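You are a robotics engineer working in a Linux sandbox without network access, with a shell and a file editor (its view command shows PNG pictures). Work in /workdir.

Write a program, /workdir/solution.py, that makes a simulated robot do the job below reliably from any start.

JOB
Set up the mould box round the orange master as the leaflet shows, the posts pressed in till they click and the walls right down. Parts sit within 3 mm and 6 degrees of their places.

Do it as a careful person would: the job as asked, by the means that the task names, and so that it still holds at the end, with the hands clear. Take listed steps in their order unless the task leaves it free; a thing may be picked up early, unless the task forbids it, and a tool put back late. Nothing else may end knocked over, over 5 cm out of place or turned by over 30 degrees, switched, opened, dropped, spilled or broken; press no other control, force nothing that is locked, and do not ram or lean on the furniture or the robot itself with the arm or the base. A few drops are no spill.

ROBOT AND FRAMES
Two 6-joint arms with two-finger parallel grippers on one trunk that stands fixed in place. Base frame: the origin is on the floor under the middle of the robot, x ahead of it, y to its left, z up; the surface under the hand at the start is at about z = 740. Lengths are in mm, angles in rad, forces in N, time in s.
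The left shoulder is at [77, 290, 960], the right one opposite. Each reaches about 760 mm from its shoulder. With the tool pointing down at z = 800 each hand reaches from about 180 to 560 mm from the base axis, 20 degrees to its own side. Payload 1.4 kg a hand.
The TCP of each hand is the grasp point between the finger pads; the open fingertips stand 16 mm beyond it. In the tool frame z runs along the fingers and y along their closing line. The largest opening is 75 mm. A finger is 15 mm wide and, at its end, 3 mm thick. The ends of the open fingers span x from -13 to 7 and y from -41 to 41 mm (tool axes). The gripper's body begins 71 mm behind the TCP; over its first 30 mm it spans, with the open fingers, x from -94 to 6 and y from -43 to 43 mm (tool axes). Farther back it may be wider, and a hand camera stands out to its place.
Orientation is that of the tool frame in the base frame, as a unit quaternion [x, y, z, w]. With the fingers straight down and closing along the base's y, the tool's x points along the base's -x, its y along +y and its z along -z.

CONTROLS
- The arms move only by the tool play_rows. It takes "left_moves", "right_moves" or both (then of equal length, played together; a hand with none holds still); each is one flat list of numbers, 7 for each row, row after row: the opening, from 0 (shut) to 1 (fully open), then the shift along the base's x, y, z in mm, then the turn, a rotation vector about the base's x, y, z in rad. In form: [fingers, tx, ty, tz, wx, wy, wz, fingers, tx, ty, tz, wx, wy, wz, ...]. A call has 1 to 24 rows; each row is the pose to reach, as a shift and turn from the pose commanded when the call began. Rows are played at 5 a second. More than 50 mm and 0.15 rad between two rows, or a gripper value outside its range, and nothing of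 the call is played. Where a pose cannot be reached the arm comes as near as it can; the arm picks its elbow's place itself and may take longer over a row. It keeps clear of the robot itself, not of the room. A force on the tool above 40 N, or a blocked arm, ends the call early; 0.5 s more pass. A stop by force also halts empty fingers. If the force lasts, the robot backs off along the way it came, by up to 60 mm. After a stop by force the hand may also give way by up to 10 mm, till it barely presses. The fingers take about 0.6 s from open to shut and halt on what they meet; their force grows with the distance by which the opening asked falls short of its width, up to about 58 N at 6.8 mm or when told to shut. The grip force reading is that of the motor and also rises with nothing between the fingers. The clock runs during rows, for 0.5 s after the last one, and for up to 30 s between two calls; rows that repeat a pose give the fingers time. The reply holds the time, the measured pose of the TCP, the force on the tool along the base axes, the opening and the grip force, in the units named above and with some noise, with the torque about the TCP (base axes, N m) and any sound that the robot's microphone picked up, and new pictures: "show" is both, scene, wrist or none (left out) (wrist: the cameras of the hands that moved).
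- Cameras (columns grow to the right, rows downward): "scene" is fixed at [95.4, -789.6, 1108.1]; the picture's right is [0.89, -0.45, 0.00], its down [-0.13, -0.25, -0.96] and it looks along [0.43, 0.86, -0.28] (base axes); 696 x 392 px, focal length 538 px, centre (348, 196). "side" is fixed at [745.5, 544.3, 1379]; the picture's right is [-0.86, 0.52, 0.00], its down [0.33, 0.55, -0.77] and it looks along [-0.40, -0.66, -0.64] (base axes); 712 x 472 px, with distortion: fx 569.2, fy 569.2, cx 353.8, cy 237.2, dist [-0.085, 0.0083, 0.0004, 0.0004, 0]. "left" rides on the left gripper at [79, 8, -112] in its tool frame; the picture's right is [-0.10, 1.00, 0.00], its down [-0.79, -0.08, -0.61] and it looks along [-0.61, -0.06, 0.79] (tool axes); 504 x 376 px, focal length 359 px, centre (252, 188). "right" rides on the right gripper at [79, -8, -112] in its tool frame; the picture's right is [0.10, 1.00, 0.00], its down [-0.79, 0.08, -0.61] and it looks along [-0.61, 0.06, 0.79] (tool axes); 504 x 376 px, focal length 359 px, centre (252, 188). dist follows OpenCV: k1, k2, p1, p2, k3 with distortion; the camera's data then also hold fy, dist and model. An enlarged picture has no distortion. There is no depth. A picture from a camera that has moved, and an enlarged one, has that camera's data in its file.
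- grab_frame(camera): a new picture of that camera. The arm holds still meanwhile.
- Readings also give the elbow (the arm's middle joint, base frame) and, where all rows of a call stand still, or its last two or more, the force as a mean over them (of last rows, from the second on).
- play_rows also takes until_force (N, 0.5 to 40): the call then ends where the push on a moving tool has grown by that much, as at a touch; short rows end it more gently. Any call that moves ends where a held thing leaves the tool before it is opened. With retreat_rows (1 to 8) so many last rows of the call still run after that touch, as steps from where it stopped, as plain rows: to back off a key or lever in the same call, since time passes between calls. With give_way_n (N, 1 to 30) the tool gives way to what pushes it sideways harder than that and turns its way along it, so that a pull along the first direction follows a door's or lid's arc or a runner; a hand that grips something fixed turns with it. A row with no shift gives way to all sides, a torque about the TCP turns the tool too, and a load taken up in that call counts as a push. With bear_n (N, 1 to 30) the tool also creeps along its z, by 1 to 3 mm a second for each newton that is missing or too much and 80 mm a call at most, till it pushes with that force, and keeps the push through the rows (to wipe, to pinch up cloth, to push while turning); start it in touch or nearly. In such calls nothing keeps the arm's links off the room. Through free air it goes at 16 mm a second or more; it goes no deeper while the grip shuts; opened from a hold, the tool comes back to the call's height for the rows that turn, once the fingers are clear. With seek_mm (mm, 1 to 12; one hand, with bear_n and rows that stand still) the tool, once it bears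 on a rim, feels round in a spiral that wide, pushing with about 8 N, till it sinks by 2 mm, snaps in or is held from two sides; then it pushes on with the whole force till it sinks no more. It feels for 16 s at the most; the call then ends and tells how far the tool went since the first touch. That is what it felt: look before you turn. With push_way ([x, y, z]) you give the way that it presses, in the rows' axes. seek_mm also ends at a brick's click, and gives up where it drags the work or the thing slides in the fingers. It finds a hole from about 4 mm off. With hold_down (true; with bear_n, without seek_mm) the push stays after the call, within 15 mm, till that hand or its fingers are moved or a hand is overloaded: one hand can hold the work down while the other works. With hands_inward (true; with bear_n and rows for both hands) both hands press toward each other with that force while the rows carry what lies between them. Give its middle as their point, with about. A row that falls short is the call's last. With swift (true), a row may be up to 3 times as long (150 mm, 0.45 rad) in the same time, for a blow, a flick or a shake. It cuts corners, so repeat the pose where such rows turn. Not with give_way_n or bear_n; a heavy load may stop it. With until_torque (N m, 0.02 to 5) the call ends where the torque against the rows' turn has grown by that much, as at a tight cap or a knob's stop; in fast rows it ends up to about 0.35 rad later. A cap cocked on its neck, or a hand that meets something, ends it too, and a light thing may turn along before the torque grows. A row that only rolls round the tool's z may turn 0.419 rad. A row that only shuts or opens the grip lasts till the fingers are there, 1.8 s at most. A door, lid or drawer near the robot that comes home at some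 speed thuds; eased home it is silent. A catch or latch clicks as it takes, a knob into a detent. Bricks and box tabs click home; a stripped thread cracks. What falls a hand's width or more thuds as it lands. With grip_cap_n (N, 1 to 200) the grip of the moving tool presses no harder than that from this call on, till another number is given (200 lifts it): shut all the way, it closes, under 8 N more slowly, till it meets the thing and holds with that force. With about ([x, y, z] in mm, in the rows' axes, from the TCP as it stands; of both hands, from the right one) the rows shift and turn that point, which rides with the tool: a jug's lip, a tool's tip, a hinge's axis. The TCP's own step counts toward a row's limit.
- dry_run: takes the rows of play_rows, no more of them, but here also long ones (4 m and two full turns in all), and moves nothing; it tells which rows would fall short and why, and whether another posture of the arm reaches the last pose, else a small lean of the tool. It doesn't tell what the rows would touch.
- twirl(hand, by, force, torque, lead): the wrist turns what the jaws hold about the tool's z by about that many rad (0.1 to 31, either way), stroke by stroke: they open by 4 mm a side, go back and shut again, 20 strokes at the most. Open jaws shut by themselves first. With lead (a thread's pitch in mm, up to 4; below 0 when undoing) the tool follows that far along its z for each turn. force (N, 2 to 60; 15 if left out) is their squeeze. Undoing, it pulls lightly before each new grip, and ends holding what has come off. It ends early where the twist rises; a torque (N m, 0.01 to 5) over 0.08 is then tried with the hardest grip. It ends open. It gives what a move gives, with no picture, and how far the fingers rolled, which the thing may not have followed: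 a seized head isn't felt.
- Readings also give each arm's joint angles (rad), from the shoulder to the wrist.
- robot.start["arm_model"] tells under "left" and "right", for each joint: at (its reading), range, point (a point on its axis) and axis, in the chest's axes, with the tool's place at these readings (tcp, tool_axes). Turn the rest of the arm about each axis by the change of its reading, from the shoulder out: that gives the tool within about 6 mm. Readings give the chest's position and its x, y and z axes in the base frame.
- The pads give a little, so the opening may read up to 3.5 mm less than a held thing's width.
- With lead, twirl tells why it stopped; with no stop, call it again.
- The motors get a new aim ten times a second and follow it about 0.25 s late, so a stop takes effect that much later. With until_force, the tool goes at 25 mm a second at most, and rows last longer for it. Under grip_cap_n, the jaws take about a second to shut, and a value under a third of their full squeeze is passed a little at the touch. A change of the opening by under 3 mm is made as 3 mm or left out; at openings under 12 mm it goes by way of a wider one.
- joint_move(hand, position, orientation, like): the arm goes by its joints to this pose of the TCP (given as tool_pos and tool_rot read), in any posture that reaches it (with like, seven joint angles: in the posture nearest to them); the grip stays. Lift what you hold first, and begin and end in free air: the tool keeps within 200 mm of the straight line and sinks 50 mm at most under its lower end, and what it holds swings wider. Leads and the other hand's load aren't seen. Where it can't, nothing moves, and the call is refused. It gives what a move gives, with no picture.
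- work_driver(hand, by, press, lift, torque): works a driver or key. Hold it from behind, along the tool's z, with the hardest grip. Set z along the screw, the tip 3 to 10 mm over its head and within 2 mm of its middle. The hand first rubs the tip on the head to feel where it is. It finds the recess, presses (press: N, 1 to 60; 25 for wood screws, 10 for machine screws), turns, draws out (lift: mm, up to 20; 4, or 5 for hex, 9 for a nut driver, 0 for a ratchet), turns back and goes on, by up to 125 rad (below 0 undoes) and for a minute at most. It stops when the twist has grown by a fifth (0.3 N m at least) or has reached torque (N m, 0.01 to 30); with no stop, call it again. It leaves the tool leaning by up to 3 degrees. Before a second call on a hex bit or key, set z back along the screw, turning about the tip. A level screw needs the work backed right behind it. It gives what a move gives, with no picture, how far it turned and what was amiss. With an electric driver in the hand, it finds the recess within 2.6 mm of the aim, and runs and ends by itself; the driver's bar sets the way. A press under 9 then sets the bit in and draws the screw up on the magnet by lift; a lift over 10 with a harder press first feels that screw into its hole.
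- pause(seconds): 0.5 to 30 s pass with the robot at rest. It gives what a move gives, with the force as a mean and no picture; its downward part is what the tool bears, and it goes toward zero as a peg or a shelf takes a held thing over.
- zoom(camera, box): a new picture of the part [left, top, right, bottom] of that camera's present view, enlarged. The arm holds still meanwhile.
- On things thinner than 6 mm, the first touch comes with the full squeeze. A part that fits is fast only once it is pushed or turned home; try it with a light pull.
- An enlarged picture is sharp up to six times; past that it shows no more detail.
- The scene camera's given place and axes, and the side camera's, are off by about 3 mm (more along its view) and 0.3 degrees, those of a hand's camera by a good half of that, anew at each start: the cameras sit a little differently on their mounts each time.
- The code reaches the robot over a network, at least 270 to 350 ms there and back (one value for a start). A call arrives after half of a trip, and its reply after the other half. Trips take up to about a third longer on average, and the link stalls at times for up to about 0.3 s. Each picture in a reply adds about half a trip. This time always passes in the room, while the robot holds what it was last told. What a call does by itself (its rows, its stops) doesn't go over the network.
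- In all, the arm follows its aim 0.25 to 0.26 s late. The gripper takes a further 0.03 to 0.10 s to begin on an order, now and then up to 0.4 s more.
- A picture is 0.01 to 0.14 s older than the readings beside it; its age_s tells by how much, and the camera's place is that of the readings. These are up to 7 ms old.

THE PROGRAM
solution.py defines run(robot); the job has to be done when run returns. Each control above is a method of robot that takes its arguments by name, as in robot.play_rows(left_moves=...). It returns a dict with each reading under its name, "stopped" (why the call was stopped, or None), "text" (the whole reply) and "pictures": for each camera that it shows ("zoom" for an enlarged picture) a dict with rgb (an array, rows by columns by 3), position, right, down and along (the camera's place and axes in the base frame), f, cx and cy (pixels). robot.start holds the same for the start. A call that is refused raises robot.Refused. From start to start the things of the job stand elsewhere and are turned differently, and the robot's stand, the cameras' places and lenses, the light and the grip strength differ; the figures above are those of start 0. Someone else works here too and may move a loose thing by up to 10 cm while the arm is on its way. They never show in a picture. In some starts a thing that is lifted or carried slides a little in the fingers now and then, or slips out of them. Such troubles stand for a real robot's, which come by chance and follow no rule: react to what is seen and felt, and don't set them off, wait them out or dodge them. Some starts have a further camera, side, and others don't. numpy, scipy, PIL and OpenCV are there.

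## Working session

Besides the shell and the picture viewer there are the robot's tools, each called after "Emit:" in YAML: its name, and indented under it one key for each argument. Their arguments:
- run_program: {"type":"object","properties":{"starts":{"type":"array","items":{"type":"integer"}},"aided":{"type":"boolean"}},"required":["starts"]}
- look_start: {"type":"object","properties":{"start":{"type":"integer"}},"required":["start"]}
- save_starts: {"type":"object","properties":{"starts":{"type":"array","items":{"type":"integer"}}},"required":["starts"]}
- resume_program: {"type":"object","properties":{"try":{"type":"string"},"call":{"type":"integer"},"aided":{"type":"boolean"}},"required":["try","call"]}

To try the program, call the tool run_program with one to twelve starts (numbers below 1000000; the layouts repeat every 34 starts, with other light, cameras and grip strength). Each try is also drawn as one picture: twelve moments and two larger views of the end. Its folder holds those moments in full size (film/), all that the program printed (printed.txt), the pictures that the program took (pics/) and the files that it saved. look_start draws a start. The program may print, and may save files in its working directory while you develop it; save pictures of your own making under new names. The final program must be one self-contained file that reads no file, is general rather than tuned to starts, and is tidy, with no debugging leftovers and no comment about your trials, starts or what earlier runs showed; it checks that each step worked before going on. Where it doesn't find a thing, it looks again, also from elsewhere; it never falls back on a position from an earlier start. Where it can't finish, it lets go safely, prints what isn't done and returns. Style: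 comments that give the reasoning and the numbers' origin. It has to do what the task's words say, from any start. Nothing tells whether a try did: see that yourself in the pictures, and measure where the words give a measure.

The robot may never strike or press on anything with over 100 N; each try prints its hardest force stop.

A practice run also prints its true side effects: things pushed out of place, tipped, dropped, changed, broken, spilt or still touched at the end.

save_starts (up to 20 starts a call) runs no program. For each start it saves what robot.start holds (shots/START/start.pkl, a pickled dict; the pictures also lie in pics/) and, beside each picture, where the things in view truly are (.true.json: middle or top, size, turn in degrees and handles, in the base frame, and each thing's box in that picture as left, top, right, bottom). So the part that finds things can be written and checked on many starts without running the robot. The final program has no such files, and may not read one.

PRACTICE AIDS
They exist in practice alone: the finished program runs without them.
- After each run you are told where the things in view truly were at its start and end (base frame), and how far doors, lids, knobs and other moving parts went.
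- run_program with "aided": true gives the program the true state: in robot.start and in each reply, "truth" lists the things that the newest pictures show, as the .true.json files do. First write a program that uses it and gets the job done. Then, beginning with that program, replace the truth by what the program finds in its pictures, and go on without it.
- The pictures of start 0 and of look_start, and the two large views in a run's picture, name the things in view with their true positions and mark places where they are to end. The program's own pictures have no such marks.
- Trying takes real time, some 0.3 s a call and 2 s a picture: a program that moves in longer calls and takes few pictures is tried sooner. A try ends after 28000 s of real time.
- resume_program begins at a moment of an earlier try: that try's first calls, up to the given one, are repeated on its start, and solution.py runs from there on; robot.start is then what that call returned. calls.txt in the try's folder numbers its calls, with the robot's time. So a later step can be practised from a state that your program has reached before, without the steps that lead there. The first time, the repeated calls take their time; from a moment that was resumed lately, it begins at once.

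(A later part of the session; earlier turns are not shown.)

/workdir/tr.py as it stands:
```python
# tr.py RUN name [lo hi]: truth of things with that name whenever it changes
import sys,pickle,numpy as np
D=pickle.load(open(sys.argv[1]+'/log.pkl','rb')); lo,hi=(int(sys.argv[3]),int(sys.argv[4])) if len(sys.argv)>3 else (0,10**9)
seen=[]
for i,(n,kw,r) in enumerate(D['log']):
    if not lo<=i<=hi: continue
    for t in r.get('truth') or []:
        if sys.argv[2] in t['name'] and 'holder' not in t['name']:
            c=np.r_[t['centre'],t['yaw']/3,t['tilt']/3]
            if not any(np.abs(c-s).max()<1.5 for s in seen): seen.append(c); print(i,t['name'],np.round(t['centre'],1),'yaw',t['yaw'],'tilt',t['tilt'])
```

Emit:
run_program:
  starts: [84,50,67,81,64,66,70,72,75,77,87,89]
  aided: true

```text
start 84: the program ran to its end; ended at 1814 s after 918 calls; force stops 0; side effects: none; picture: runs/019_start84/film.png
truly, at the start (base frame, mm): mould base plate middle [491.0, 58.0, 752.0], turned -114.0 degrees; fluted master model middle [341.0, -16.0, 756.0], turned -70.0 degrees; long white wall middle [389.0, -128.0, 774.0], turned -100.0 degrees; notched blue wall middle [436.0, -136.0, 774.0], turned -100.0 degrees; long white wall middle [483.0, -144.0, 774.0], turned -100.0 degrees; notched blue wall middle [530.0, -152.0, 774.0], turned -100.0 degrees; yellow bridge bar middle [650.0, 39.0, 749.0], turned 69.0 degrees; red pouring funnel middle [577.0, 397.0, 763.0], turned -67.0 degrees; slotted corner post middle [372.0, 302.0, 750.0], turned 41.0 degrees; slotted corner post middle [366.0, 258.0, 750.0], turned 160.0 degrees; slotted corner post middle [472.0, 346.0, 750.0], turned -79.0 degrees; slotted corner post middle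 [478.0, 211.0, 783.0], turned -95.0 degrees; small orange stud middle [441.0, -412.0, 760.0], turned -90.0 degrees; large teal stud middle [441.0, -370.0, 760.0], turned -90.0 degrees; small orange stud middle [441.0, -328.0, 760.0], turned -90.0 degrees; large teal stud middle [483.0, -412.0, 760.0], turned -90.0 degrees
truly, at the end (base frame, mm): mould base plate middle [491.0, 58.0, 752.0], turned -114.0 degrees; fluted master model middle [490.0, 58.0, 772.0], turned 141.0 degrees; long white wall middle [529.0, 40.0, 782.0], turned -114.0 degrees; notched blue wall middle [468.0, 8.0, 782.0], turned 156.0 degrees; long white wall middle [452.0, 76.0, 782.0], turned -114.0 degrees; notched blue wall middle [513.0, 108.0, 782.0], turned 156.0 degrees; yellow bridge bar middle [489.0, 58.0, 805.0], turned -114.0 degrees; red pouring funnel middle [489.0, 58.0, 822.0], turned -109.0 degrees; slotted corner post middle [475.0, 125.0, 780.0], turned 66.0 degrees; slotted corner post middle [430.0, 25.0, 780.0], turned 156.0 degrees; slotted corner post middle [506.0, -10.0, 780.0], turned 66.0 degrees; slotted corner post middle [551.0, 91.0, 780.0], turned -114.0 degrees; small orange stud middle [441.0, -412.0, 760.0], turned -90.0 degrees; large teal stud middle [441.0, -370.0, 760.0], turned -90.0 degrees; small orange stud middle [441.0, -328.0, 760.0], turned -90.0 degrees; large teal stud middle [483.0, -412.0, 760.0], turned -90.0 degrees
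cal 14 1.3 [array([-0.2,  0.1, -0.5, -1.5, -1.6,  2.9]), array([ 0.5, -0. , -0.3,  0.6,  0.8, -2.6])]
DRILL master lift [338. -14. 777.] 462
DRILL blue wall over [510. 111. 858.] 587
TROUBLE Moved the blue wall slipped out 590
TROUBLE Trouble the bridge isn't under the hand 786
TROUBLE Moved the bridge isn't where it was 795
DRILL funnel way [575. 325. 863.] 847
TROUBLE Moved the funnel slipped out 850
The mould box is set up.
cpu 219 s, wall 1589 s, 918 calls {'play_rows': [494, 645.1], 'joint_move': [2, 0.6], 'grab_frame': [183, 103.9], 'zoom': [236, 148.1], 'pause': [3, 1.5]}

start 50: the program ran to its end; ended at 1597 s after 827 calls; force stops 0; side effects: none; picture: runs/019_start50/film.png
truly, at the start (base frame, mm): mould base plate middle [491.0, 58.0, 752.0], turned -114.0 degrees; fluted master model middle [341.0, -16.0, 756.0], turned -70.0 degrees; long white wall middle [389.0, -127.0, 774.0], turned -100.0 degrees; notched blue wall middle [436.0, -136.0, 774.0], turned -100.0 degrees; long white wall middle [483.0, -144.0, 774.0], turned -100.0 degrees; notched blue wall middle [530.0, -152.0, 774.0], turned -100.0 degrees; yellow bridge bar middle [650.0, 40.0, 749.0], turned 69.0 degrees; red pouring funnel middle [577.0, 397.0, 763.0], turned -67.0 degrees; slotted corner post middle [372.0, 302.0, 750.0], turned 41.0 degrees; slotted corner post middle [366.0, 258.0, 750.0], turned 160.0 degrees; slotted corner post middle [472.0, 346.0, 750.0], turned -79.0 degrees; slotted corner post middle [477.0, 211.0, 783.0], turned -95.0 degrees; wall holder middle [459.0, -140.0, 750.0], turned -100.0 degrees; post holder middle [454.0, 239.0, 750.0], turned -95.0 degrees; small orange stud middle [441.0, -328.0, 760.0], turned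 -90.0 degrees; small orange stud middle [483.0, -328.0, 760.0], turned -90.0 degrees
truly, at the end (base frame, mm): mould base plate middle [491.0, 58.0, 752.0], turned -114.0 degrees; fluted master model middle [490.0, 58.0, 772.0], turned -74.0 degrees; long white wall middle [529.0, 41.0, 782.0], turned -114.0 degrees; notched blue wall middle [513.0, 109.0, 782.0], turned -24.0 degrees; long white wall middle [452.0, 76.0, 782.0], turned -114.0 degrees; notched blue wall middle [468.0, 8.0, 782.0], turned 156.0 degrees; yellow bridge bar middle [490.0, 60.0, 805.0], turned -114.0 degrees; red pouring funnel middle [489.0, 60.0, 822.0], turned -104.0 degrees; slotted corner post middle [475.0, 125.0, 780.0], turned 66.0 degrees; slotted corner post middle [430.0, 25.0, 780.0], turned 156.0 degrees; slotted corner post middle [506.0, -9.0, 780.0], turned 66.0 degrees; slotted corner post middle [551.0, 91.0, 780.0], turned -114.0 degrees; small orange stud middle [441.0, -412.0, 760.0], turned -90.0 degrees; large teal stud middle [441.0, -370.0, 760.0], turned -90.0 degrees; small orange stud middle [441.0, -328.0, 760.0], turned -90.0 degrees; large teal stud middle [483.0, -412.0, 760.0], turned -90.0 degrees
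cal 14 1.5 [array([-0.3,  0.1, -0.8, -1.3, -1.7,  2.8]), array([ 0.6,  0.2, -0.6,  0.9,  1.1, -2.4])]
DRILL master way [340.  -4. 859.] 468
TROUBLE Moved the master slipped out 471
DRILL white wall way [459. -66. 867.] 526
TROUBLE Moved the white wall slipped out 529
DRILL bridge lift [247. -19. 768.] 734
TROUBLE Moved the bridge slipped out 737
The mould box is set up.
cpu 208 s, wall 1469 s, 827 calls {'play_rows': [426, 526.7], 'joint_move': [3, 0.9], 'grab_frame': [164, 93.2], 'zoom': [231, 150.6], 'pause': [3, 1.2]}

start 67: the program ran to its end; ended at 1579 s after 801 calls; force stops 0; side effects: none; picture: runs/019_start67/film.png
truly, at the start (base frame, mm): mould base plate middle [377.0, 20.0, 752.0], turned -170.0 degrees; fluted master model middle [584.0, -45.0, 756.0], turned -155.0 degrees; long white wall middle [409.0, -194.0, 774.0], turned -91.0 degrees; notched blue wall middle [457.0, -194.0, 774.0], turned -91.0 degrees; long white wall middle [505.0, -195.0, 774.0], turned -91.0 degrees; notched blue wall middle [553.0, -196.0, 774.0], turned -91.0 degrees; yellow bridge bar middle [662.0, -180.0, 749.0], turned 101.0 degrees; red pouring funnel middle [652.0, 93.0, 763.0], turned 130.0 degrees; slotted corner post middle [363.0, 283.0, 750.0], turned -109.0 degrees; slotted corner post middle [337.0, 244.0, 750.0], turned -73.0 degrees; slotted corner post middle [457.0, 334.0, 750.0], turned 123.0 degrees; slotted corner post middle [421.0, 159.0, 783.0], turned -106.0 degrees; post holder middle [404.0, 191.0, 750.0], turned -106.0 degrees; wall holder middle [481.0, -195.0, 750.0], turned -91.0 degrees; funnel holder middle [566.0, 255.0, 752.0], turned -90.0 degrees; small orange stud middle [441.0, -378.0, 760.0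], turned -90.0 degrees
truly, at the end (base frame, mm): mould base plate middle [377.0, 19.0, 752.0], turned -170.0 degrees; fluted master model middle [377.0, 20.0, 772.0], turned -178.0 degrees; long white wall middle [384.0, -22.0, 782.0], turned 10.0 degrees; notched blue wall middle [323.0, 10.0, 782.0], turned -80.0 degrees; long white wall middle [369.0, 60.0, 782.0], turned -170.0 degrees; notched blue wall middle [431.0, 29.0, 782.0], turned -80.0 degrees; yellow bridge bar middle [377.0, 20.0, 805.0], turned 10.0 degrees; red pouring funnel middle [378.0, 20.0, 822.0], turned 155.0 degrees; slotted corner post middle [424.0, 70.0, 780.0], turned 100.0 degrees; slotted corner post middle [315.0, 51.0, 780.0], turned 100.0 degrees; slotted corner post middle [330.0, -31.0, 780.0], turned -80.0 degrees; slotted corner post middle [438.0, -12.0, 780.0], turned -80.0 degrees; large teal stud middle [441.0, -420.0, 760.0], turned -90.0 degrees; small orange stud middle [441.0, -462.0, 760.0], turned -90.0 degrees; small orange stud middle [441.0, -378.0, 760.0], turned -90.0 degrees; stud holder middle [462.0, -420.0, 749.0], turned -90.0 degrees
cal 14 1.6 [array([ 0.4, -0.3, -0.1, -2.7,  1.9, -0.7]), array([ 0.1,  0.5, -0.1,  1.4,  1.1, -2.8])]
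DRILL master lift [575. -51. 770.] 453
TROUBLE Moved the master slipped out 456
DRILL white wall way [ 401. -138.  869.] 511
TROUBLE Moved the white wall slipped out 514
DRILL bridge over [372.  18. 840.] 695
TROUBLE Moved the bridge slipped out 698
The mould box is set up.
cpu 238 s, wall 1513 s, 801 calls {'play_rows': [425, 534.0], 'joint_move': [3, 0.8], 'grab_frame': [159, 94.9], 'zoom': [211, 127.9], 'pause': [3, 1.2]}

start 81: the program ran to its end; ended at 1474 s after 773 calls; force stops 0; side effects: none; picture: runs/019_start81/film.png
truly, at the start (base frame, mm): mould base plate middle [560.0, -39.0, 752.0], turned 72.0 degrees; fluted master model middle [354.0, -134.0, 756.0], turned 123.0 degrees; long white wall middle [473.0, -235.0, 774.0], turned -110.0 degrees; notched blue wall middle [518.0, -251.0, 774.0], turned -110.0 degrees; long white wall middle [564.0, -267.0, 774.0], turned -110.0 degrees; notched blue wall middle [609.0, -284.0, 774.0], turned -110.0 degrees; yellow bridge bar middle [480.0, 294.0, 749.0], turned 90.0 degrees; red pouring funnel middle [552.0, 347.0, 763.0], turned 102.0 degrees; slotted corner post middle [409.0, 231.0, 750.0], turned -16.0 degrees; slotted corner post middle [350.0, 132.0, 750.0], turned -117.0 degrees; slotted corner post middle [496.0, 160.0, 783.0], turned -90.0 degrees; slotted corner post middle [496.0, 108.0, 783.0], turned -90.0 degrees; large teal stud middle [441.0, -470.0, 760.0], turned -90.0 degrees; small orange stud middle [441.0, -428.0, 760.0], turned -90.0 degrees; small orange stud middle [441.0, -512.0, 760.0], turned -90.0 degrees; stud holder middle [462.0, -470.0, 749.0], turned -90.0 degrees
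truly, at the end (base frame, mm): mould base plate middle [560.0, -38.0, 752.0], turned 72.0 degrees; fluted master model middle [560.0, -39.0, 772.0], turned 91.0 degrees; long white wall middle [520.0, -26.0, 782.0], turned -108.0 degrees; notched blue wall middle [543.0, -91.0, 782.0], turned 162.0 degrees; long white wall middle [600.0, -51.0, 782.0], turned -108.0 degrees; notched blue wall middle [638.0, -296.0, 758.0], turned -110.0 degrees; yellow bridge bar middle [480.0, 294.0, 749.0], turned 90.0 degrees; red pouring funnel middle [552.0, 347.0, 763.0], turned 102.0 degrees; slotted corner post middle [503.0, -78.0, 780.0], turned 162.0 degrees; slotted corner post middle [537.0, 27.0, 780.0], turned 162.0 degrees; slotted corner post middle [617.0, 1.0, 780.0], turned -109.0 degrees; slotted corner post middle [583.0, -104.0, 780.0], turned 72.0 degrees; small orange stud middle [441.0, -428.0, 760.0], turned -90.0 degrees; large teal stud middle [441.0, -470.0, 760.0], turned -90.0 degrees; small orange stud middle [441.0, -512.0, 760.0], turned -90.0 degrees; stud holder middle [462.0, -470.0, 749.0], turned -90.0 degrees
cal 14 1.5 [array([ 0.3,  0.3, -0.5,  1.3, -0.5,  2.6]), array([ 0.3, -0.1, -0.4, -1.5,  0.2, -4.1])]
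DRILL post way [501. 103. 872.] 208
TROUBLE Moved the post slipped out 211
DRILL blue wall lift [ 604. -282.  808.] 622
TROUBLE Moved the blue wall slipped out 625
TROUBLE Moved no way was found to move a blue wall 669
TROUBLE Moved no way was found to move a blue wall 684
TROUBLE Moved no way was found to move a blue wall 696
TROUBLE Moved no way was found to move a blue wall 708
TROUBLE Moved no way was found to move a blue wall 720
TROUBLE Moved no way was found to move a blue wall 732
TROUBLE Moved no way was found to move a blue wall 744
TROUBLE Moved no way was found to move a blue wall 756
TROUBLE Moved no way was found to move a blue wall 770
Stopped: no way was found to move a blue wall.
Not built in: 1 x blue wall, 1 x bridge, 1 x funnel.
cpu 234 s, wall 1427 s, 773 calls {'play_rows': [417, 472.8], 'joint_move': [3, 1.0], 'grab_frame': [167, 97.7], 'zoom': [184, 117.7], 'pause': [2, 0.7]}

start 64: the program ran to its end; ended at 1461 s after 684 calls; force stops 0; side effects: mould end is still touched; picture: runs/019_start64/film.png
truly, at the start (base frame, mm): mould base plate middle [466.0, 34.0, 752.0], turned -7.0 degrees; fluted master model middle [603.0, 137.0, 756.0], turned 164.0 degrees; long white wall middle [496.0, -201.0, 774.0], turned -63.0 degrees; notched blue wall middle [539.0, -180.0, 774.0], turned -63.0 degrees; long white wall middle [582.0, -158.0, 774.0], turned -63.0 degrees; notched blue wall middle [625.0, -137.0, 774.0], turned -63.0 degrees; yellow bridge bar middle [700.0, 199.0, 749.0], turned 88.0 degrees; red pouring funnel middle [604.0, -29.0, 763.0], turned 82.0 degrees; slotted corner post middle [392.0, 281.0, 750.0], turned -71.0 degrees; slotted corner post middle [422.0, 235.0, 750.0], turned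 75.0 degrees; slotted corner post middle [502.0, 345.0, 750.0], turned 95.0 degrees; slotted corner post middle [528.0, 214.0, 783.0], turned -90.0 degrees; post holder middle [502.0, 240.0, 750.0], turned -90.0 degrees; small orange stud middle [491.0, -412.0, 760.0], turned -90.0 degrees; funnel holder middle [616.0, 305.0, 752.0], turned -90.0 degrees; large teal stud middle [491.0, -370.0, 760.0], turned -90.0 degrees
truly, at the end (base frame, mm): mould base plate middle [466.0, 34.0, 752.0], turned -7.0 degrees; fluted master model middle [466.0, 34.0, 772.0], turned 171.0 degrees; long white wall middle [471.0, 75.0, 782.0], turned -7.0 degrees; notched blue wall middle [277.0, -429.0, 925.0], turned 154.0 degrees; long white wall middle [461.0, -8.0, 782.0], turned -7.0 degrees; notched blue wall middle [625.0, -137.0, 774.0], turned -63.0 degrees; yellow bridge bar middle [700.0, 199.0, 749.0], turned 88.0 degrees; red pouring funnel middle [604.0, -29.0, 763.0], turned 82.0 degrees; slotted corner post middle [526.0, 69.0, 780.0], turned -97.0 degrees; slotted corner post middle [407.0, -1.0, 780.0], turned 173.0 degrees; slotted corner post middle [417.0, 82.0, 780.0], turned 83.0 degrees; slotted corner post middle [516.0, -15.0, 780.0], turned -98.0 degrees; small orange stud middle [491.0, -412.0, 760.0], turned -90.0 degrees; large teal stud middle [491.0, -370.0, 760.0], turned -90.0 degrees; small orange stud middle [491.0, -328.0, 760.0], turned -90.0 degrees; stud holder middle [512.0, -370.0, 749.0], turned -90.0 degrees
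cal 14 1.4 [array([-0.1, -0.1,  0.5,  2.3, -0.2, -2.8]), array([-0. , -0.2,  0.1,  2.3,  0.6, -3.2])]
TROUBLE Trouble the post isn't under the hand 284
TROUBLE Moved the post isn't where it was 296
DRILL master lift [595. 141. 765.] 431
DRILL blue wall over [522.  23. 854.] 546
TROUBLE Moved the blue wall slipped out 549
TROUBLE Trouble the blue wall has slid in the fingers 579
TROUBLE Trouble the blue wall isn't under the hand 593
TROUBLE Trouble the blue wall isn't under the hand 607
TROUBLE Trouble the blue wall isn't under the hand 621
TROUBLE Trouble the blue wall isn't under the hand 635
TROUBLE Trouble the blue wall isn't under the hand 649
TROUBLE Trouble the blue wall isn't under the hand 663
TROUBLE Trouble the blue wall isn't under the hand 677
Stopped: the blue wall isn't under the hand.
Not built in: 2 x blue wall, 1 x bridge, 1 x funnel.
cpu 211 s, wall 1370 s, 684 calls {'play_rows': [379, 506.5], 'joint_move': [3, 1.1], 'grab_frame': [139, 80.6], 'zoom': [161, 101.8], 'pause': [2, 1.2]}

start 66: the program ran to its end; ended at 1617 s after 782 calls; force stops 0; side effects: none; picture: runs/019_start66/film.png
truly, at the start (base frame, mm): mould base plate middle [472.0, 73.0, 752.0], turned -7.0 degrees; fluted master model middle [533.0, 375.0, 756.0], turned -111.0 degrees; long white wall middle [445.0, -184.0, 774.0], turned -64.0 degrees; notched blue wall middle [488.0, -163.0, 774.0], turned -64.0 degrees; long white wall middle [532.0, -142.0, 774.0], turned -64.0 degrees; notched blue wall middle [575.0, -122.0, 774.0], turned -64.0 degrees; yellow bridge bar middle [682.0, 74.0, 749.0], turned -114.0 degrees; red pouring funnel middle [744.0, 330.0, 763.0], turned 121.0 degrees; slotted corner post middle [453.0, 240.0,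 750.0], turned -79.0 degrees; slotted corner post middle [537.0, 214.0, 783.0], turned -72.0 degrees; slotted corner post middle [570.0, 280.0, 783.0], turned -72.0 degrees; slotted corner post middle [586.0, 230.0, 783.0], turned -72.0 degrees; small orange stud middle [541.0, -412.0, 760.0], turned -90.0 degrees; large teal stud middle [541.0, -370.0, 760.0], turned -90.0 degrees; small orange stud middle [541.0, -328.0, 760.0], turned -90.0 degrees; stud holder middle [562.0, -370.0, 749.0], turned -90.0 degrees
truly, at the end (base frame, mm): mould base plate middle [472.0, 73.0, 752.0], turned -7.0 degrees; fluted master model middle [472.0, 72.0, 772.0], turned -79.0 degrees; long white wall middle [476.0, 115.0, 782.0], turned -7.0 degrees; notched blue wall middle [417.0, 80.0, 782.0], turned -97.0 degrees; long white wall middle [466.0, 31.0, 782.0], turned -7.0 degrees; notched blue wall middle [526.0, 67.0, 782.0], turned 83.0 degrees; yellow bridge bar middle [471.0, 74.0, 805.0], turned -7.0 degrees; red pouring funnel middle [470.0, 74.0, 822.0], turned 129.0 degrees; slotted corner post middle [422.0, 121.0, 780.0], turned 83.0 degrees; slotted corner post middle [521.0, 25.0, 780.0], turned -97.0 degrees; slotted corner post middle [531.0, 108.0, 780.0], turned 173.0 degrees; slotted corner post middle [412.0, 37.0, 780.0], turned -97.0 degrees; small orange stud middle [541.0, -412.0, 760.0], turned -90.0 degrees; large teal stud middle [541.0, -370.0, 760.0], turned -90.0 degrees; small orange stud middle [541.0, -328.0, 760.0], turned -90.0 degrees; stud holder middle [562.0, -370.0, 749.0], turned -90.0 degrees
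cal 14 1.5 [array([-0. , -0.4,  0.3,  1.6,  0.5, -2.2]), array([-0.4,  0.4, -0.4,  3.5, -1.1,  1.7])]
DRILL master way [530. 266. 856.] 327
TROUBLE Moved the master slipped out 330
DRILL blue wall way [523. -19. 873.] 463
TROUBLE Moved the blue wall slipped out 466
TROUBLE Trouble the blue wall can't be set there as it is held 492
TROUBLE Trouble the blue wall has slid in the fingers 502
TROUBLE Trouble the blue wall can't be set there as it is held 584
TROUBLE Trouble the blue wall has slid in the fingers 613
TROUBLE Trouble the bridge lies otherwise than it did 702
DRILL funnel over [471.  73. 855.] 748
TROUBLE Moved the funnel slipped out 751
The mould box is set up.
cpu 191 s, wall 1443 s, 782 calls {'play_rows': [457, 615.5], 'joint_move': [2, 0.6], 'grab_frame': [162, 93.7], 'zoom': [158, 99.7], 'pause': [3, 1.1]}

start 70: the program ran to its end; ended at 1461 s after 729 calls; force stops 0; side effects: none; picture: runs/019_start70/film.png
truly, at the start (base frame, mm): mould base plate middle [454.0, 16.0, 752.0], turned -99.0 degrees; fluted master model middle [481.0, 328.0, 756.0], turned 88.0 degrees; long white wall middle [474.0, -179.0, 774.0], turned -91.0 degrees; notched blue wall middle [522.0, -180.0, 774.0], turned -91.0 degrees; long white wall middle [570.0, -181.0, 774.0], turned -91.0 degrees; notched blue wall middle [618.0, -182.0, 774.0], turned -91.0 degrees; yellow bridge bar middle [634.0, 117.0, 749.0], turned -139.0 degrees; red pouring funnel middle [627.0, 333.0, 763.0], turned 174.0 degrees; slotted corner post middle [326.0, 202.0, 750.0], turned 104.0 degrees; slotted corner post middle [381.0, 168.0, 750.0], turned 88.0 degrees; slotted corner post middle [488.0, 230.0, 783.0], turned -90.0 degrees; slotted corner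 post middle [488.0, 178.0, 783.0], turned -90.0 degrees; small orange stud middle [441.0, -462.0, 760.0], turned -90.0 degrees; large teal stud middle [441.0, -420.0, 760.0], turned -90.0 degrees; small orange stud middle [441.0, -378.0, 760.0], turned -90.0 degrees; stud holder middle [462.0, -420.0, 749.0], turned -90.0 degrees
truly, at the end (base frame, mm): mould base plate middle [454.0, 16.0, 752.0], turned -99.0 degrees; fluted master model middle [454.0, 15.0, 772.0], turned -52.0 degrees; long white wall middle [412.0, 22.0, 782.0], turned -99.0 degrees; notched blue wall middle [445.0, -39.0, 782.0], turned 171.0 degrees; long white wall middle [495.0, 10.0, 782.0], turned -99.0 degrees; notched blue wall middle [462.0, 70.0, 782.0], turned 171.0 degrees; yellow bridge bar middle [453.0, 15.0, 805.0], turned 81.0 degrees; red pouring funnel middle [453.0, 15.0, 822.0], turned -90.0 degrees; slotted corner post middle [421.0, 77.0, 780.0], turned 171.0 degrees; slotted corner post middle [404.0, -32.0, 780.0], turned 171.0 degrees; slotted corner post middle [487.0, -45.0, 780.0], turned -99.0 degrees; slotted corner post middle [504.0, 63.0, 780.0], turned 81.0 degrees; large teal stud middle [441.0, -420.0, 760.0], turned -90.0 degrees; small orange stud middle [441.0, -462.0, 760.0], turned -90.0 degrees; small orange stud middle [441.0, -378.0, 760.0], turned -90.0 degrees; stud holder middle [462.0, -420.0, 749.0], turned -90.0 degrees
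cal 14 2.0 [array([ 0.2, -0.1,  0.1, -0.4,  2.1,  2.6]), array([-0.3, -0.1,  0.2,  0.9, -0.4,  1.6])]
DRILL master way [495. 208. 857.] 385
TROUBLE Moved the master slipped out 388
DRILL blue wall way [ 504. -160.  870.] 515
TROUBLE Moved the blue wall slipped out 518
DRILL funnel way [611. 284. 863.] 647
TROUBLE Moved the funnel slipped out 650
The mould box is set up.
cpu 208 s, wall 1434 s, 729 calls {'play_rows': [399, 517.6], 'joint_move': [3, 1.3], 'grab_frame': [149, 89.8], 'zoom': [175, 112.5], 'pause': [3, 1.3]}

start 72: the program ran to its end; ended at 1282 s after 694 calls; force stops 0; side effects: none; picture: runs/019_start72/film.png
truly, at the start (base frame, mm): mould base plate middle [468.0, 41.0, 752.0], turned -85.0 degrees; fluted master model middle [423.0, 411.0, 756.0], turned -152.0 degrees; long white wall middle [505.0, -129.0, 774.0], turned -107.0 degrees; notched blue wall middle [551.0, -144.0, 774.0], turned -107.0 degrees; long white wall middle [597.0, -158.0, 774.0], turned -107.0 degrees; notched blue wall middle [643.0, -173.0, 774.0], turned -107.0 degrees; yellow bridge bar middle [611.0, 217.0, 749.0], turned -157.0 degrees; red pouring funnel middle [614.0, 378.0, 763.0], turned 7.0 degrees; slotted corner post middle [348.0, 259.0, 750.0], turned -101.0 degrees; slotted corner post middle [325.0, 158.0, 750.0], turned 98.0 degrees; slotted corner post middle [495.0, 300.0, 783.0], turned -93.0 degrees; slotted corner post middle [492.0, 248.0, 783.0], turned -93.0 degrees; post holder middle [467.0, 276.0, 750.0], turned -93.0 degrees; small orange stud middle [441.0, -412.0, 760.0], turned -90.0 degrees; large teal stud middle [441.0, -370.0, 760.0], turned -90.0 degrees; small orange stud middle [441.0, -328.0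, 760.0], turned -90.0 degrees
truly, at the end (base frame, mm): mould base plate middle [468.0, 41.0, 752.0], turned -85.0 degrees; fluted master model middle [467.0, 41.0, 772.0], turned 52.0 degrees; long white wall middle [426.0, 37.0, 782.0], turned -85.0 degrees; notched blue wall middle [462.0, 95.0, 782.0], turned -175.0 degrees; long white wall middle [509.0, 45.0, 782.0], turned -85.0 degrees; notched blue wall middle [472.0, -14.0, 782.0], turned -175.0 degrees; yellow bridge bar middle [467.0, 41.0, 805.0], turned 95.0 degrees; red pouring funnel middle [466.0, 41.0, 822.0], turned -100.0 degrees; slotted corner post middle [421.0, 92.0, 780.0], turned -175.0 degrees; slotted corner post middle [431.0, -18.0, 780.0], turned -175.0 degrees; slotted corner post middle [504.0, 99.0, 780.0], turned 95.0 degrees; slotted corner post middle [514.0, -10.0, 780.0], turned -85.0 degrees; small orange stud middle [441.0, -412.0, 760.0], turned -90.0 degrees; large teal stud middle [441.0, -370.0, 760.0], turned -90.0 degrees; small orange stud middle [441.0, -328.0, 760.0], turned -90.0 degrees; large teal stud middle [483.0, -412.0, 760.0], turned -90.0 degrees
cal 14 1.2 [array([ 0.3,  0.2, -0.2,  1. ,  0.5,  3.9]), array([ 0.4,  0.1, -0.1,  1.8,  0.1, -1.3])]
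DRILL master lift [416. 410. 777.] 396
TROUBLE Moved the master slipped out 399
DRILL blue wall over [459.  95. 859.] 534
TROUBLE Moved the blue wall slipped out 537
DRILL funnel way [569. 218. 864.] 627
TROUBLE Moved the funnel slipped out 630
The mould box is set up.
cpu 167 s, wall 1207 s, 694 calls {'play_rows': [350, 436.5], 'joint_move': [2, 0.6], 'grab_frame': [141, 78.1], 'zoom': [198, 123.6], 'pause': [3, 1.1]}

start 75: the program ran to its end; ended at 1453 s after 754 calls; force stops 0; side effects: none; picture: runs/019_start75/film.png
truly, at the start (base frame, mm): mould base plate middle [361.0, 34.0, 752.0], turned 180.0 degrees; fluted master model middle [368.0, 417.0, 756.0], turned -22.0 degrees; long white wall middle [387.0, -158.0, 774.0], turned -95.0 degrees; notched blue wall middle [435.0, -162.0, 774.0], turned -95.0 degrees; long white wall middle [483.0, -166.0, 774.0], turned -95.0 degrees; notched blue wall middle [531.0, -170.0, 774.0], turned -95.0 degrees; yellow bridge bar middle [543.0, 119.0, 749.0], turned -27.0 degrees; red pouring funnel middle [507.0, 22.0, 763.0], turned -55.0 degrees; slotted corner post middle [400.0, 280.0, 750.0], turned 61.0 degrees; slotted corner post middle [327.0, 197.0, 750.0], turned -150.0 degrees; slotted corner post middle [465.0, 304.0, 750.0], turned -174.0 degrees; slotted corner post middle [490.0, 207.0, 783.0], turned -94.0 degrees; small orange stud middle [441.0, -412.0, 760.0], turned -90.0 degrees; large teal stud middle [441.0, -370.0, 760.0], turned -90.0 degrees; small orange stud middle [441.0, -328.0, 760.0], turned -90.0 degrees; post holder middle [466.0, 235.0, 750.0], turned -94.0 degrees
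truly, at the end (base frame, mm): mould base plate middle [361.0, 34.0, 752.0], turned 180.0 degrees; fluted master model middle [361.0, 34.0, 772.0], turned -16.0 degrees; long white wall middle [361.0, -8.0, 782.0], turned 180.0 degrees; notched blue wall middle [306.0, 34.0, 782.0], turned -90.0 degrees; long white wall middle [361.0, 76.0, 782.0], turned 180.0 degrees; notched blue wall middle [416.0, 34.0, 782.0], turned -90.0 degrees; yellow bridge bar middle [360.0, 35.0, 805.0], turned 0.0 degrees; red pouring funnel middle [360.0, 35.0, 822.0], turned -144.0 degrees; slotted corner post middle [306.0, 76.0, 780.0], turned 90.0 degrees; slotted corner post middle [416.0, 76.0, 780.0], turned 90.0 degrees; slotted corner post middle [306.0, -8.0, 780.0], turned -90.0 degrees; slotted corner post middle [416.0, -8.0, 780.0], turned -90.0 degrees; small orange stud middle [441.0, -412.0, 760.0], turned -90.0 degrees; large teal stud middle [441.0, -370.0, 760.0], turned -90.0 degrees; small orange stud middle [441.0, -328.0, 760.0], turned -90.0 degrees; large teal stud middle [483.0, -412.0, 760.0], turned -90.0 degrees
cal 14 2.2 [array([ 0.1,  0.2, -0.5, -0.1,  0.8, -4.8]), array([-0.8,  1. , -0.2, -1.8, -1.4, -1.5])]
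DRILL master lift [363. 414. 774.] 460
DRILL white wall lift [ 385. -158.  811.] 495
TROUBLE Moved the white wall slipped out 498
DRILL bridge way [510.  98. 851.] 660
TROUBLE Moved the bridge slipped out 663
The mould box is set up.
cpu 211 s, wall 1428 s, 754 calls {'play_rows': [386, 485.2], 'joint_move': [3, 0.9], 'grab_frame': [155, 93.9], 'zoom': [207, 130.7], 'pause': [3, 1.2]}

start 77: the program ran to its end; ended at 2001 s after 923 calls; force stops 0; side effects: none; picture: runs/019_start77/film.png
truly, at the start (base frame, mm): mould base plate middle [431.0, 63.0, 752.0], turned -89.0 degrees; fluted master model middle [556.0, 11.0, 756.0], turned 83.0 degrees; long white wall middle [391.0, -163.0, 774.0], turned -66.0 degrees; notched blue wall middle [435.0, -144.0, 774.0], turned -66.0 degrees; long white wall middle [479.0, -125.0, 774.0], turned -66.0 degrees; notched blue wall middle [523.0, -106.0, 774.0], turned -66.0 degrees; yellow bridge bar middle [587.0, 129.0, 749.0], turned 72.0 degrees; red pouring funnel middle [471.0, 358.0, 763.0], turned -68.0 degrees; slotted corner post middle [346.0, 309.0, 750.0], turned -114.0 degrees; slotted corner post middle [335.0, 196.0, 750.0], turned -45.0 degrees; slotted corner post middle [473.0, 262.0, 783.0], turned -94.0 degrees; slotted corner post middle [469.0, 211.0, 783.0], turned -94.0 degrees; post holder middle [445.0, 238.0, 750.0], turned -94.0 degrees; wall holder middle [457.0, -135.0, 750.0], turned -66.0 degrees; small orange stud middle [441.0, -328.0, 760.0], turned -90.0 degrees; funnel holder middle [566.0, 305.0, 752.0], turned -90.0 degrees
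truly, at the end (base frame, mm): mould base plate middle [431.0, 63.0, 752.0], turned -89.0 degrees; fluted master model middle [431.0, 63.0, 772.0], turned 16.0 degrees; long white wall middle [389.0, 61.0, 782.0], turned -89.0 degrees; notched blue wall middle [432.0, 8.0, 782.0], turned -179.0 degrees; long white wall middle [473.0, 64.0, 782.0], turned -89.0 degrees; notched blue wall middle [430.0, 118.0, 782.0], turned -179.0 degrees; yellow bridge bar middle [432.0, 62.0, 805.0], turned 91.0 degrees; red pouring funnel middle [497.0, 351.0, 756.0], turned -66.0 degrees; slotted corner post middle [472.0, 119.0, 780.0], turned 91.0 degrees; slotted corner post middle [388.0, 117.0, 780.0], turned 91.0 degrees; slotted corner post middle [474.0, 9.0, 780.0], turned -89.0 degrees; slotted corner post middle [390.0, 7.0, 780.0], turned 1.0 degrees; small orange stud middle [441.0, -412.0, 760.0], turned -90.0 degrees; large teal stud middle [441.0, -370.0, 760.0], turned -90.0 degrees; small orange stud middle [441.0, -328.0, 760.0], turned -90.0 degrees; large teal stud middle [483.0, -412.0, 760.0], turned -90.0 degrees
cal 14 1.4 [array([-1.1,  0.1, -0.3,  0.7, -2.8,  2. ]), array([ 0.8,  0. , -0.1,  1.1,  1.8, -4.9])]
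TROUBLE Moved the post slipped out 343
DRILL master lift [548.  19. 796.] 416
TROUBLE Moved the master slipped out 419
DRILL white wall lift [ 478. -124.  810.] 479
TROUBLE Moved the white wall slipped out 482
TROUBLE Trouble the white wall wasn't gripped 506
TROUBLE Moved the white wall wasn't gripped 520
TROUBLE Trouble the blue wall lies otherwise than it did 622
TROUBLE Moved the blue wall isn't where it was 664
TROUBLE Moved no way was found to move a blue wall 779
TROUBLE Moved no way was found to move a blue wall 791
TROUBLE Trouble the blue wall has slid in the fingers 824
DRILL funnel lift [467. 358. 793.] 916
TROUBLE Moved the funnel slipped out 919
Stopped: the funnel slipped out.
Not built in: 1 x funnel.
cpu 404 s, wall 1916 s, 923 calls {'play_rows': [493, 625.3], 'joint_move': [3, 0.9], 'grab_frame': [212, 115.1], 'zoom': [212, 139.4], 'pause': [3, 1.2]}

start 87: the program ran to its end; ended at 1925 s after 1002 calls; force stops 0; side effects: none; picture: runs/019_start87/film.png
truly, at the start (base frame, mm): mould base plate middle [369.0, -19.0, 752.0], turned 11.0 degrees; fluted master model middle [665.0, 190.0, 756.0], turned 57.0 degrees; long white wall middle [325.0, -269.0, 774.0], turned -62.0 degrees; notched blue wall middle [367.0, -246.0, 774.0], turned -62.0 degrees; long white wall middle [409.0, -223.0, 774.0], turned -62.0 degrees; notched blue wall middle [452.0, -200.0, 774.0], turned -62.0 degrees; yellow bridge bar middle [586.0, -103.0, 749.0], turned 98.0 degrees; red pouring funnel middle [647.0, 14.0, 763.0], turned -103.0 degrees; slotted corner post middle [348.0, 130.0, 750.0], turned -167.0 degrees; slotted corner post middle [437.0, 155.0, 783.0], turned -91.0 degrees; slotted corner post middle [490.0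, 206.0, 783.0], turned -91.0 degrees; slotted corner post middle [489.0, 154.0, 783.0], turned -91.0 degrees; wall holder middle [388.0, -235.0, 750.0], turned -62.0 degrees; small orange stud middle [441.0, -428.0, 760.0], turned -90.0 degrees; teal t-shirt middle [371.0, 689.0, 766.0], its own corners (two of the hem, then the upper outer ends) [[389.0, 681.0, 741.0], [355.0, 740.0, 741.0], [333.0, 776.0, 745.0], [437.0, 616.0, 741.0]], the middle of its top edge [371.0, 804.0, 741.0], 24% lying open; small orange stud middle [483.0, -428.0, 760.0], turned -90.0 degrees
truly, at the end (base frame, mm): mould base plate middle [369.0, -18.0, 752.0], turned 10.0 degrees; fluted master model middle [369.0, -18.0, 772.0], turned 38.0 degrees; long white wall middle [376.0, -60.0, 782.0], turned 11.0 degrees; notched blue wall middle [315.0, -28.0, 782.0], turned 100.0 degrees; long white wall middle [361.0, 23.0, 782.0], turned 10.0 degrees; notched blue wall middle [423.0, -8.0, 782.0], turned 100.0 degrees; yellow bridge bar middle [368.0, -17.0, 805.0], turned 10.0 degrees; red pouring funnel middle [368.0, -17.0, 822.0], turned -47.0 degrees; slotted corner post middle [323.0, -69.0, 780.0], turned 100.0 degrees; slotted corner post middle [416.0, 33.0, 780.0], turned -80.0 degrees; slotted corner post middle [308.0, 13.0, 780.0], turned 11.0 degrees; slotted corner post middle [431.0, -50.0, 780.0], turned -169.0 degrees; small orange stud middle [441.0, -428.0, 760.0], turned -90.0 degrees; large teal stud middle [441.0, -470.0, 760.0], turned -90.0 degrees; small orange stud middle [441.0, -512.0, 760.0], turned -90.0 degrees; stud holder middle [462.0, -470.0, 749.0], turned -90.0 degrees
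cal 14 1.9 [array([-0.2,  0.2, -0.8, -2.2, -0.3,  0.6]), array([ 0.2,  0.1, -0.1,  1.8,  1. , -0.6])]
DRILL master lift [652. 193. 763.] 370
DRILL blue wall way [ 426. -173.  871.] 509
TROUBLE Moved the blue wall slipped out 512
TROUBLE Trouble the blue wall can't be set there as it is held 600
TROUBLE Trouble the blue wall can't be set there as it is held 678
TROUBLE Trouble the blue wall can't be set there as it is held 710
TROUBLE Trouble the blue wall can't be set there as it is held 742
TROUBLE Trouble the blue wall can't be set there as it is held 774
TROUBLE Trouble the blue wall has slid in the fingers 802
DRILL bridge lift [ 578. -102.  786.] 899
TROUBLE Moved the bridge slipped out 902
The mould box is set up.
cpu 248 s, wall 1807 s, 1002 calls {'play_rows': [529, 811.1], 'joint_move': [2, 0.6], 'grab_frame': [215, 126.1], 'zoom': [253, 160.8], 'pause': [3, 1.2]}

start 89: the program ran to its end; ended at 1586 s after 668 calls; force stops 0; side effects: none; picture: runs/019_start89/film.png
truly, at the start (base frame, mm): mould base plate middle [392.0, 46.0, 752.0], turned -23.0 degrees; fluted master model middle [586.0, 53.0, 756.0], turned 145.0 degrees; long white wall middle [371.0, -195.0, 774.0], turned -65.0 degrees; notched blue wall middle [415.0, -174.0, 774.0], turned -65.0 degrees; long white wall middle [458.0, -154.0, 774.0], turned -65.0 degrees; notched blue wall middle [502.0, -133.0, 774.0], turned -65.0 degrees; yellow bridge bar middle [648.0, 217.0, 749.0], turned 75.0 degrees; red pouring funnel middle [289.0, 198.0, 763.0], turned 142.0 degrees; slotted corner post middle [393.0, 355.0, 750.0], turned 139.0 degrees; slotted corner post middle [432.0, 207.0, 783.0], turned -86.0 degrees; slotted corner post middle [449.0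, 318.0, 750.0], turned -1.0 degrees; slotted corner post middle [484.0, 211.0, 783.0], turned -86.0 degrees; small orange stud middle [441.0, -412.0, 760.0], turned -90.0 degrees; large teal stud middle [441.0, -370.0, 760.0], turned -90.0 degrees; small orange stud middle [441.0, -328.0, 760.0], turned -90.0 degrees; large teal stud middle [483.0, -412.0, 760.0], turned -90.0 degrees
truly, at the end (base frame, mm): mould base plate middle [392.0, 46.0, 752.0], turned -23.0 degrees; fluted master model middle [392.0, 47.0, 772.0], turned 152.0 degrees; long white wall middle [376.0, 8.0, 782.0], turned -23.0 degrees; notched blue wall middle [415.0, -174.0, 774.0], turned -65.0 degrees; long white wall middle [478.0, -145.0, 767.0], turned -65.0 degrees; notched blue wall middle [504.0, -132.0, 774.0], turned -65.0 degrees; yellow bridge bar middle [648.0, 217.0, 749.0], turned 75.0 degrees; red pouring funnel middle [289.0, 198.0, 763.0], turned 142.0 degrees; slotted corner post middle [358.0, 107.0, 780.0], turned 67.0 degrees; slotted corner post middle [426.0, -14.0, 780.0], turned 67.0 degrees; slotted corner post middle [325.0, 30.0, 780.0], turned 67.0 degrees; slotted corner post middle [459.0, 63.0, 780.0], turned -113.0 degrees; small orange stud middle [441.0, -412.0, 760.0], turned -90.0 degrees; large teal stud middle [441.0, -370.0, 760.0], turned -90.0 degrees; small orange stud middle [441.0, -328.0, 760.0], turned -90.0 degrees; large teal stud middle [483.0, -412.0, 760.0], turned -90.0 degrees
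cal 14 1.3 [array([-0. , -0.1, -0.2, -0.2,  0.6,  0.1]), array([0.1, 0.1, 0.3, 0.5, 1.9, 0.4])]
DRILL master way [542.  45. 855.] 450
TROUBLE Moved the master slipped out 453
DRILL white wall lift [ 457. -161.  824.] 509
TROUBLE Moved the white wall slipped out 512
TROUBLE Moved no way was found to move a white wall 558
TROUBLE Moved no way was found to move a white wall 573
TROUBLE Moved no way was found to move a white wall 586
TROUBLE Moved no way was found to move a white wall 599
TROUBLE Moved no way was found to move a white wall 612
TROUBLE Moved no way was found to move a white wall 625
TROUBLE Moved no way was found to move a white wall 638
TROUBLE Moved no way was found to move a white wall 651
TROUBLE Moved no way was found to move a white wall 664
Stopped: no way was found to move a white wall.
Not built in: 1 x white wall, 2 x blue wall, 1 x bridge, 1 x funnel.
cpu 484 s, wall 1730 s, 668 calls {'play_rows': [338, 444.7], 'joint_move': [2, 0.6], 'grab_frame': [150, 85.0], 'zoom': [176, 108.1], 'pause': [2, 0.8]}
```

```bash
cd /workdir && export OMP_NUM_THREADS=1 OPENBLAS_NUM_THREADS=1; python3 nl.py runs/019_start81 622 690 fallen,trouble,move | cut -c1-200; python3 tr.py runs/019_start81 blue 620 690 | tail -4 | cut -c1-250; python3 nl.py runs/019_start89 509 575 fallen,trouble,move | cut -c1-200;  python3 tr.py runs/019_start89 white 509 575 | tail -4| cut -c1-250; ls runs/019_start81/pics | tail -8; cat mont.py; cat ov.py | head -50
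```

```text
624 trouble the blue wall slipped out
637 fallen blue wall 0.71 [ 617.6 -288.1  770.8] up [-0.01, 0.8, -0.59]
637 move blue wall right 2.4 tilt 24 [-55.   0.]
668 trouble no way was found to move a blue wall
683 fallen blue wall 0.72 [ 617.4 -287.8  771.1] up [-0.01, 0.81, -0.59]
683 trouble no way was found to move a blue wall
655 notched blue wall [541. -90. 828.] yaw 162.0 tilt 6
656 notched blue wall [543. -91. 812.] yaw 162.0 tilt 0
659 notched blue wall [543. -91. 791.] yaw 162.0 tilt 0
660 notched blue wall [543. -91. 782.] yaw 162.0 tilt 0
511 trouble the white wall slipped out
524 fallen white wall 0.79 [ 501.3 -134.3  771.6] up [0.01, -0.97, -0.23]
524 move white wall right 1.9 tilt 0 [ 0. 42.]
557 trouble no way was found to move a white wall
572 fallen white wall 0.80 [ 455.7 -157.1  758.6] up [-0.01, 0.97, 0.25]
572 trouble no way was found to move a white wall
544 long white wall [374.   9. 830.] yaw -23.0 tilt 4
545 long white wall [376.   8. 814.] yaw -23.0 tilt 1
548 long white wall [375.   8. 794.] yaw -23.0 tilt 0
549 long white wall [376.   7. 782.] yaw -23.0 tilt 0
823_right.json
823_right.png
827_right.json
827_right.png
829_right.json
829_right.png
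831_right.json
831_right.png
import sys,cv2,numpy as np
def mont(files,out,cols=2,scale=1.0,label=True):
    ims=[cv2.imread(f) if isinstance(f,str) else f for f in files]
    h=max(i.shape[0] for i in ims); w=max(i.shape[1] for i in ims)
    rows=(len(ims)+cols-1)//cols
    M=np.zeros((rows*h,cols*w,3),np.uint8)
    for k,i in enumerate(ims):
        i=i.copy()
        if label and isinstance(files[k],str):
            cv2.putText(i,'/'.join(files[k].split('/')[-3::2]),(3,14),0,0.45,(0,0,0),3); cv2.putText(i,'/'.join(files[k].split('/')[-3::2]),(3,14),0,0.45,(0,255,255),1)
        M[k//cols*h:k//cols*h+i.shape[0],k%cols*w:k%cols*w+i.shape[1]]=i
    if scale!=1: M=cv2.resize(M,None,fx=scale,fy=scale,interpolation=cv2.INTER_AREA if scale<1 else cv2.INTER_CUBIC)
    cv2.imwrite(out,M)
if __name__=='__main__':
    mont(sys.argv[4:],sys.argv[1],int(sys.argv[2]),float(sys.argv[3]))
# ov.py RUN idx... : overlays of the fits noted at these calls
from data import *
KINDS={k.name:k for k in (PLATE,POST,MASTER,WHITE,BLUE,BRIDGE,FUNNEL)}
def mounts(D):
    st=D['log'][0][2]; out={}
    for s in ('left','right'):
        a=Arm(Fake(st),s); a.find_mount(a.view(st['pictures'][s])); out[s]=a
    return out
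def width_at(D,i,side):
    while side+'_gripper_width' not in D['log'][i][2]: i-=1
    return D['log'][i][2][side+'_gripper_width']
def view_at(D,A,i,side,tool):
    p=list(D['log'][i][2]['pictures'].values())[0]; v=View(p); v.tool=tool; v.pose=tool@A[side].mount
    v.covers=[(hand_shape(round(max(width_at(D,i,side)+1,9))),tool,0.)]; return v
def assembly(built):
    sh=Shape(); sh.join(PLATE.shape,np.eye(4))
    for n,P in built: sh.join(KINDS[n].shape,P)
    return sh
def overlay(D,A,i,scale=1.5):
    while not D['log'][i][2].get('pictures'): i+=1
    ns=[n for n in D['notes'] if n[0]==i and n[1] in('held','plate','examine')]
    if not ns:
        p=list(D['log'][i][2]['pictures'].values())[0]; im=cv2.resize(p['rgb'][:,:,::-1],None,fx=scale,fy=scale); s=''
    else:
        n=ns[-1]
        if n[1]=='held':
            v=view_at(D,A,i,n[2],n[7]); im=draw(v,[(KINDS[n[3]].shape,n[7]@n[6],v.covers)],scale); s=n[4]
        elif n[1]=='plate':
            v=view_at(D,A,i,n[2],n[6]); im=draw(v,[(assembly(n[7]),n[5],v.covers)],scale); s=n[3]
        else:
            v=view_at(D,A,i,n[2],n[6]); T,s=max(n[5],key=lambda f:f[1]); im=draw(v,[(KINDS[n[3]].shape,T,v.covers)],scale)
        s='%.2f'%s
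    for w,c in((3,(0,0,0)),(1,(0,255,255))): cv2.putText(im,'%d %s'%(i,s),(4,18),0,0.6,c,w)
    return im
if __name__=='__main__':
    ims=[]
    for a in sys.argv[1:]:
        if a.startswith('runs'): D=load_run(a); A=mounts(D)
        else: ims.append(overlay(D,A,int(a),1.3 if len(sys.argv)<9 else 1))
    mont(ims,'pics/m.png',2 if len(ims)<5 else 3)
```

```bash
cd /workdir && export OMP_NUM_THREADS=1 OPENBLAS_NUM_THREADS=1 && python3 ov.py runs/019_start81 675 679 683 runs/019_start89 564 568 572
```

```text
(no output)
```

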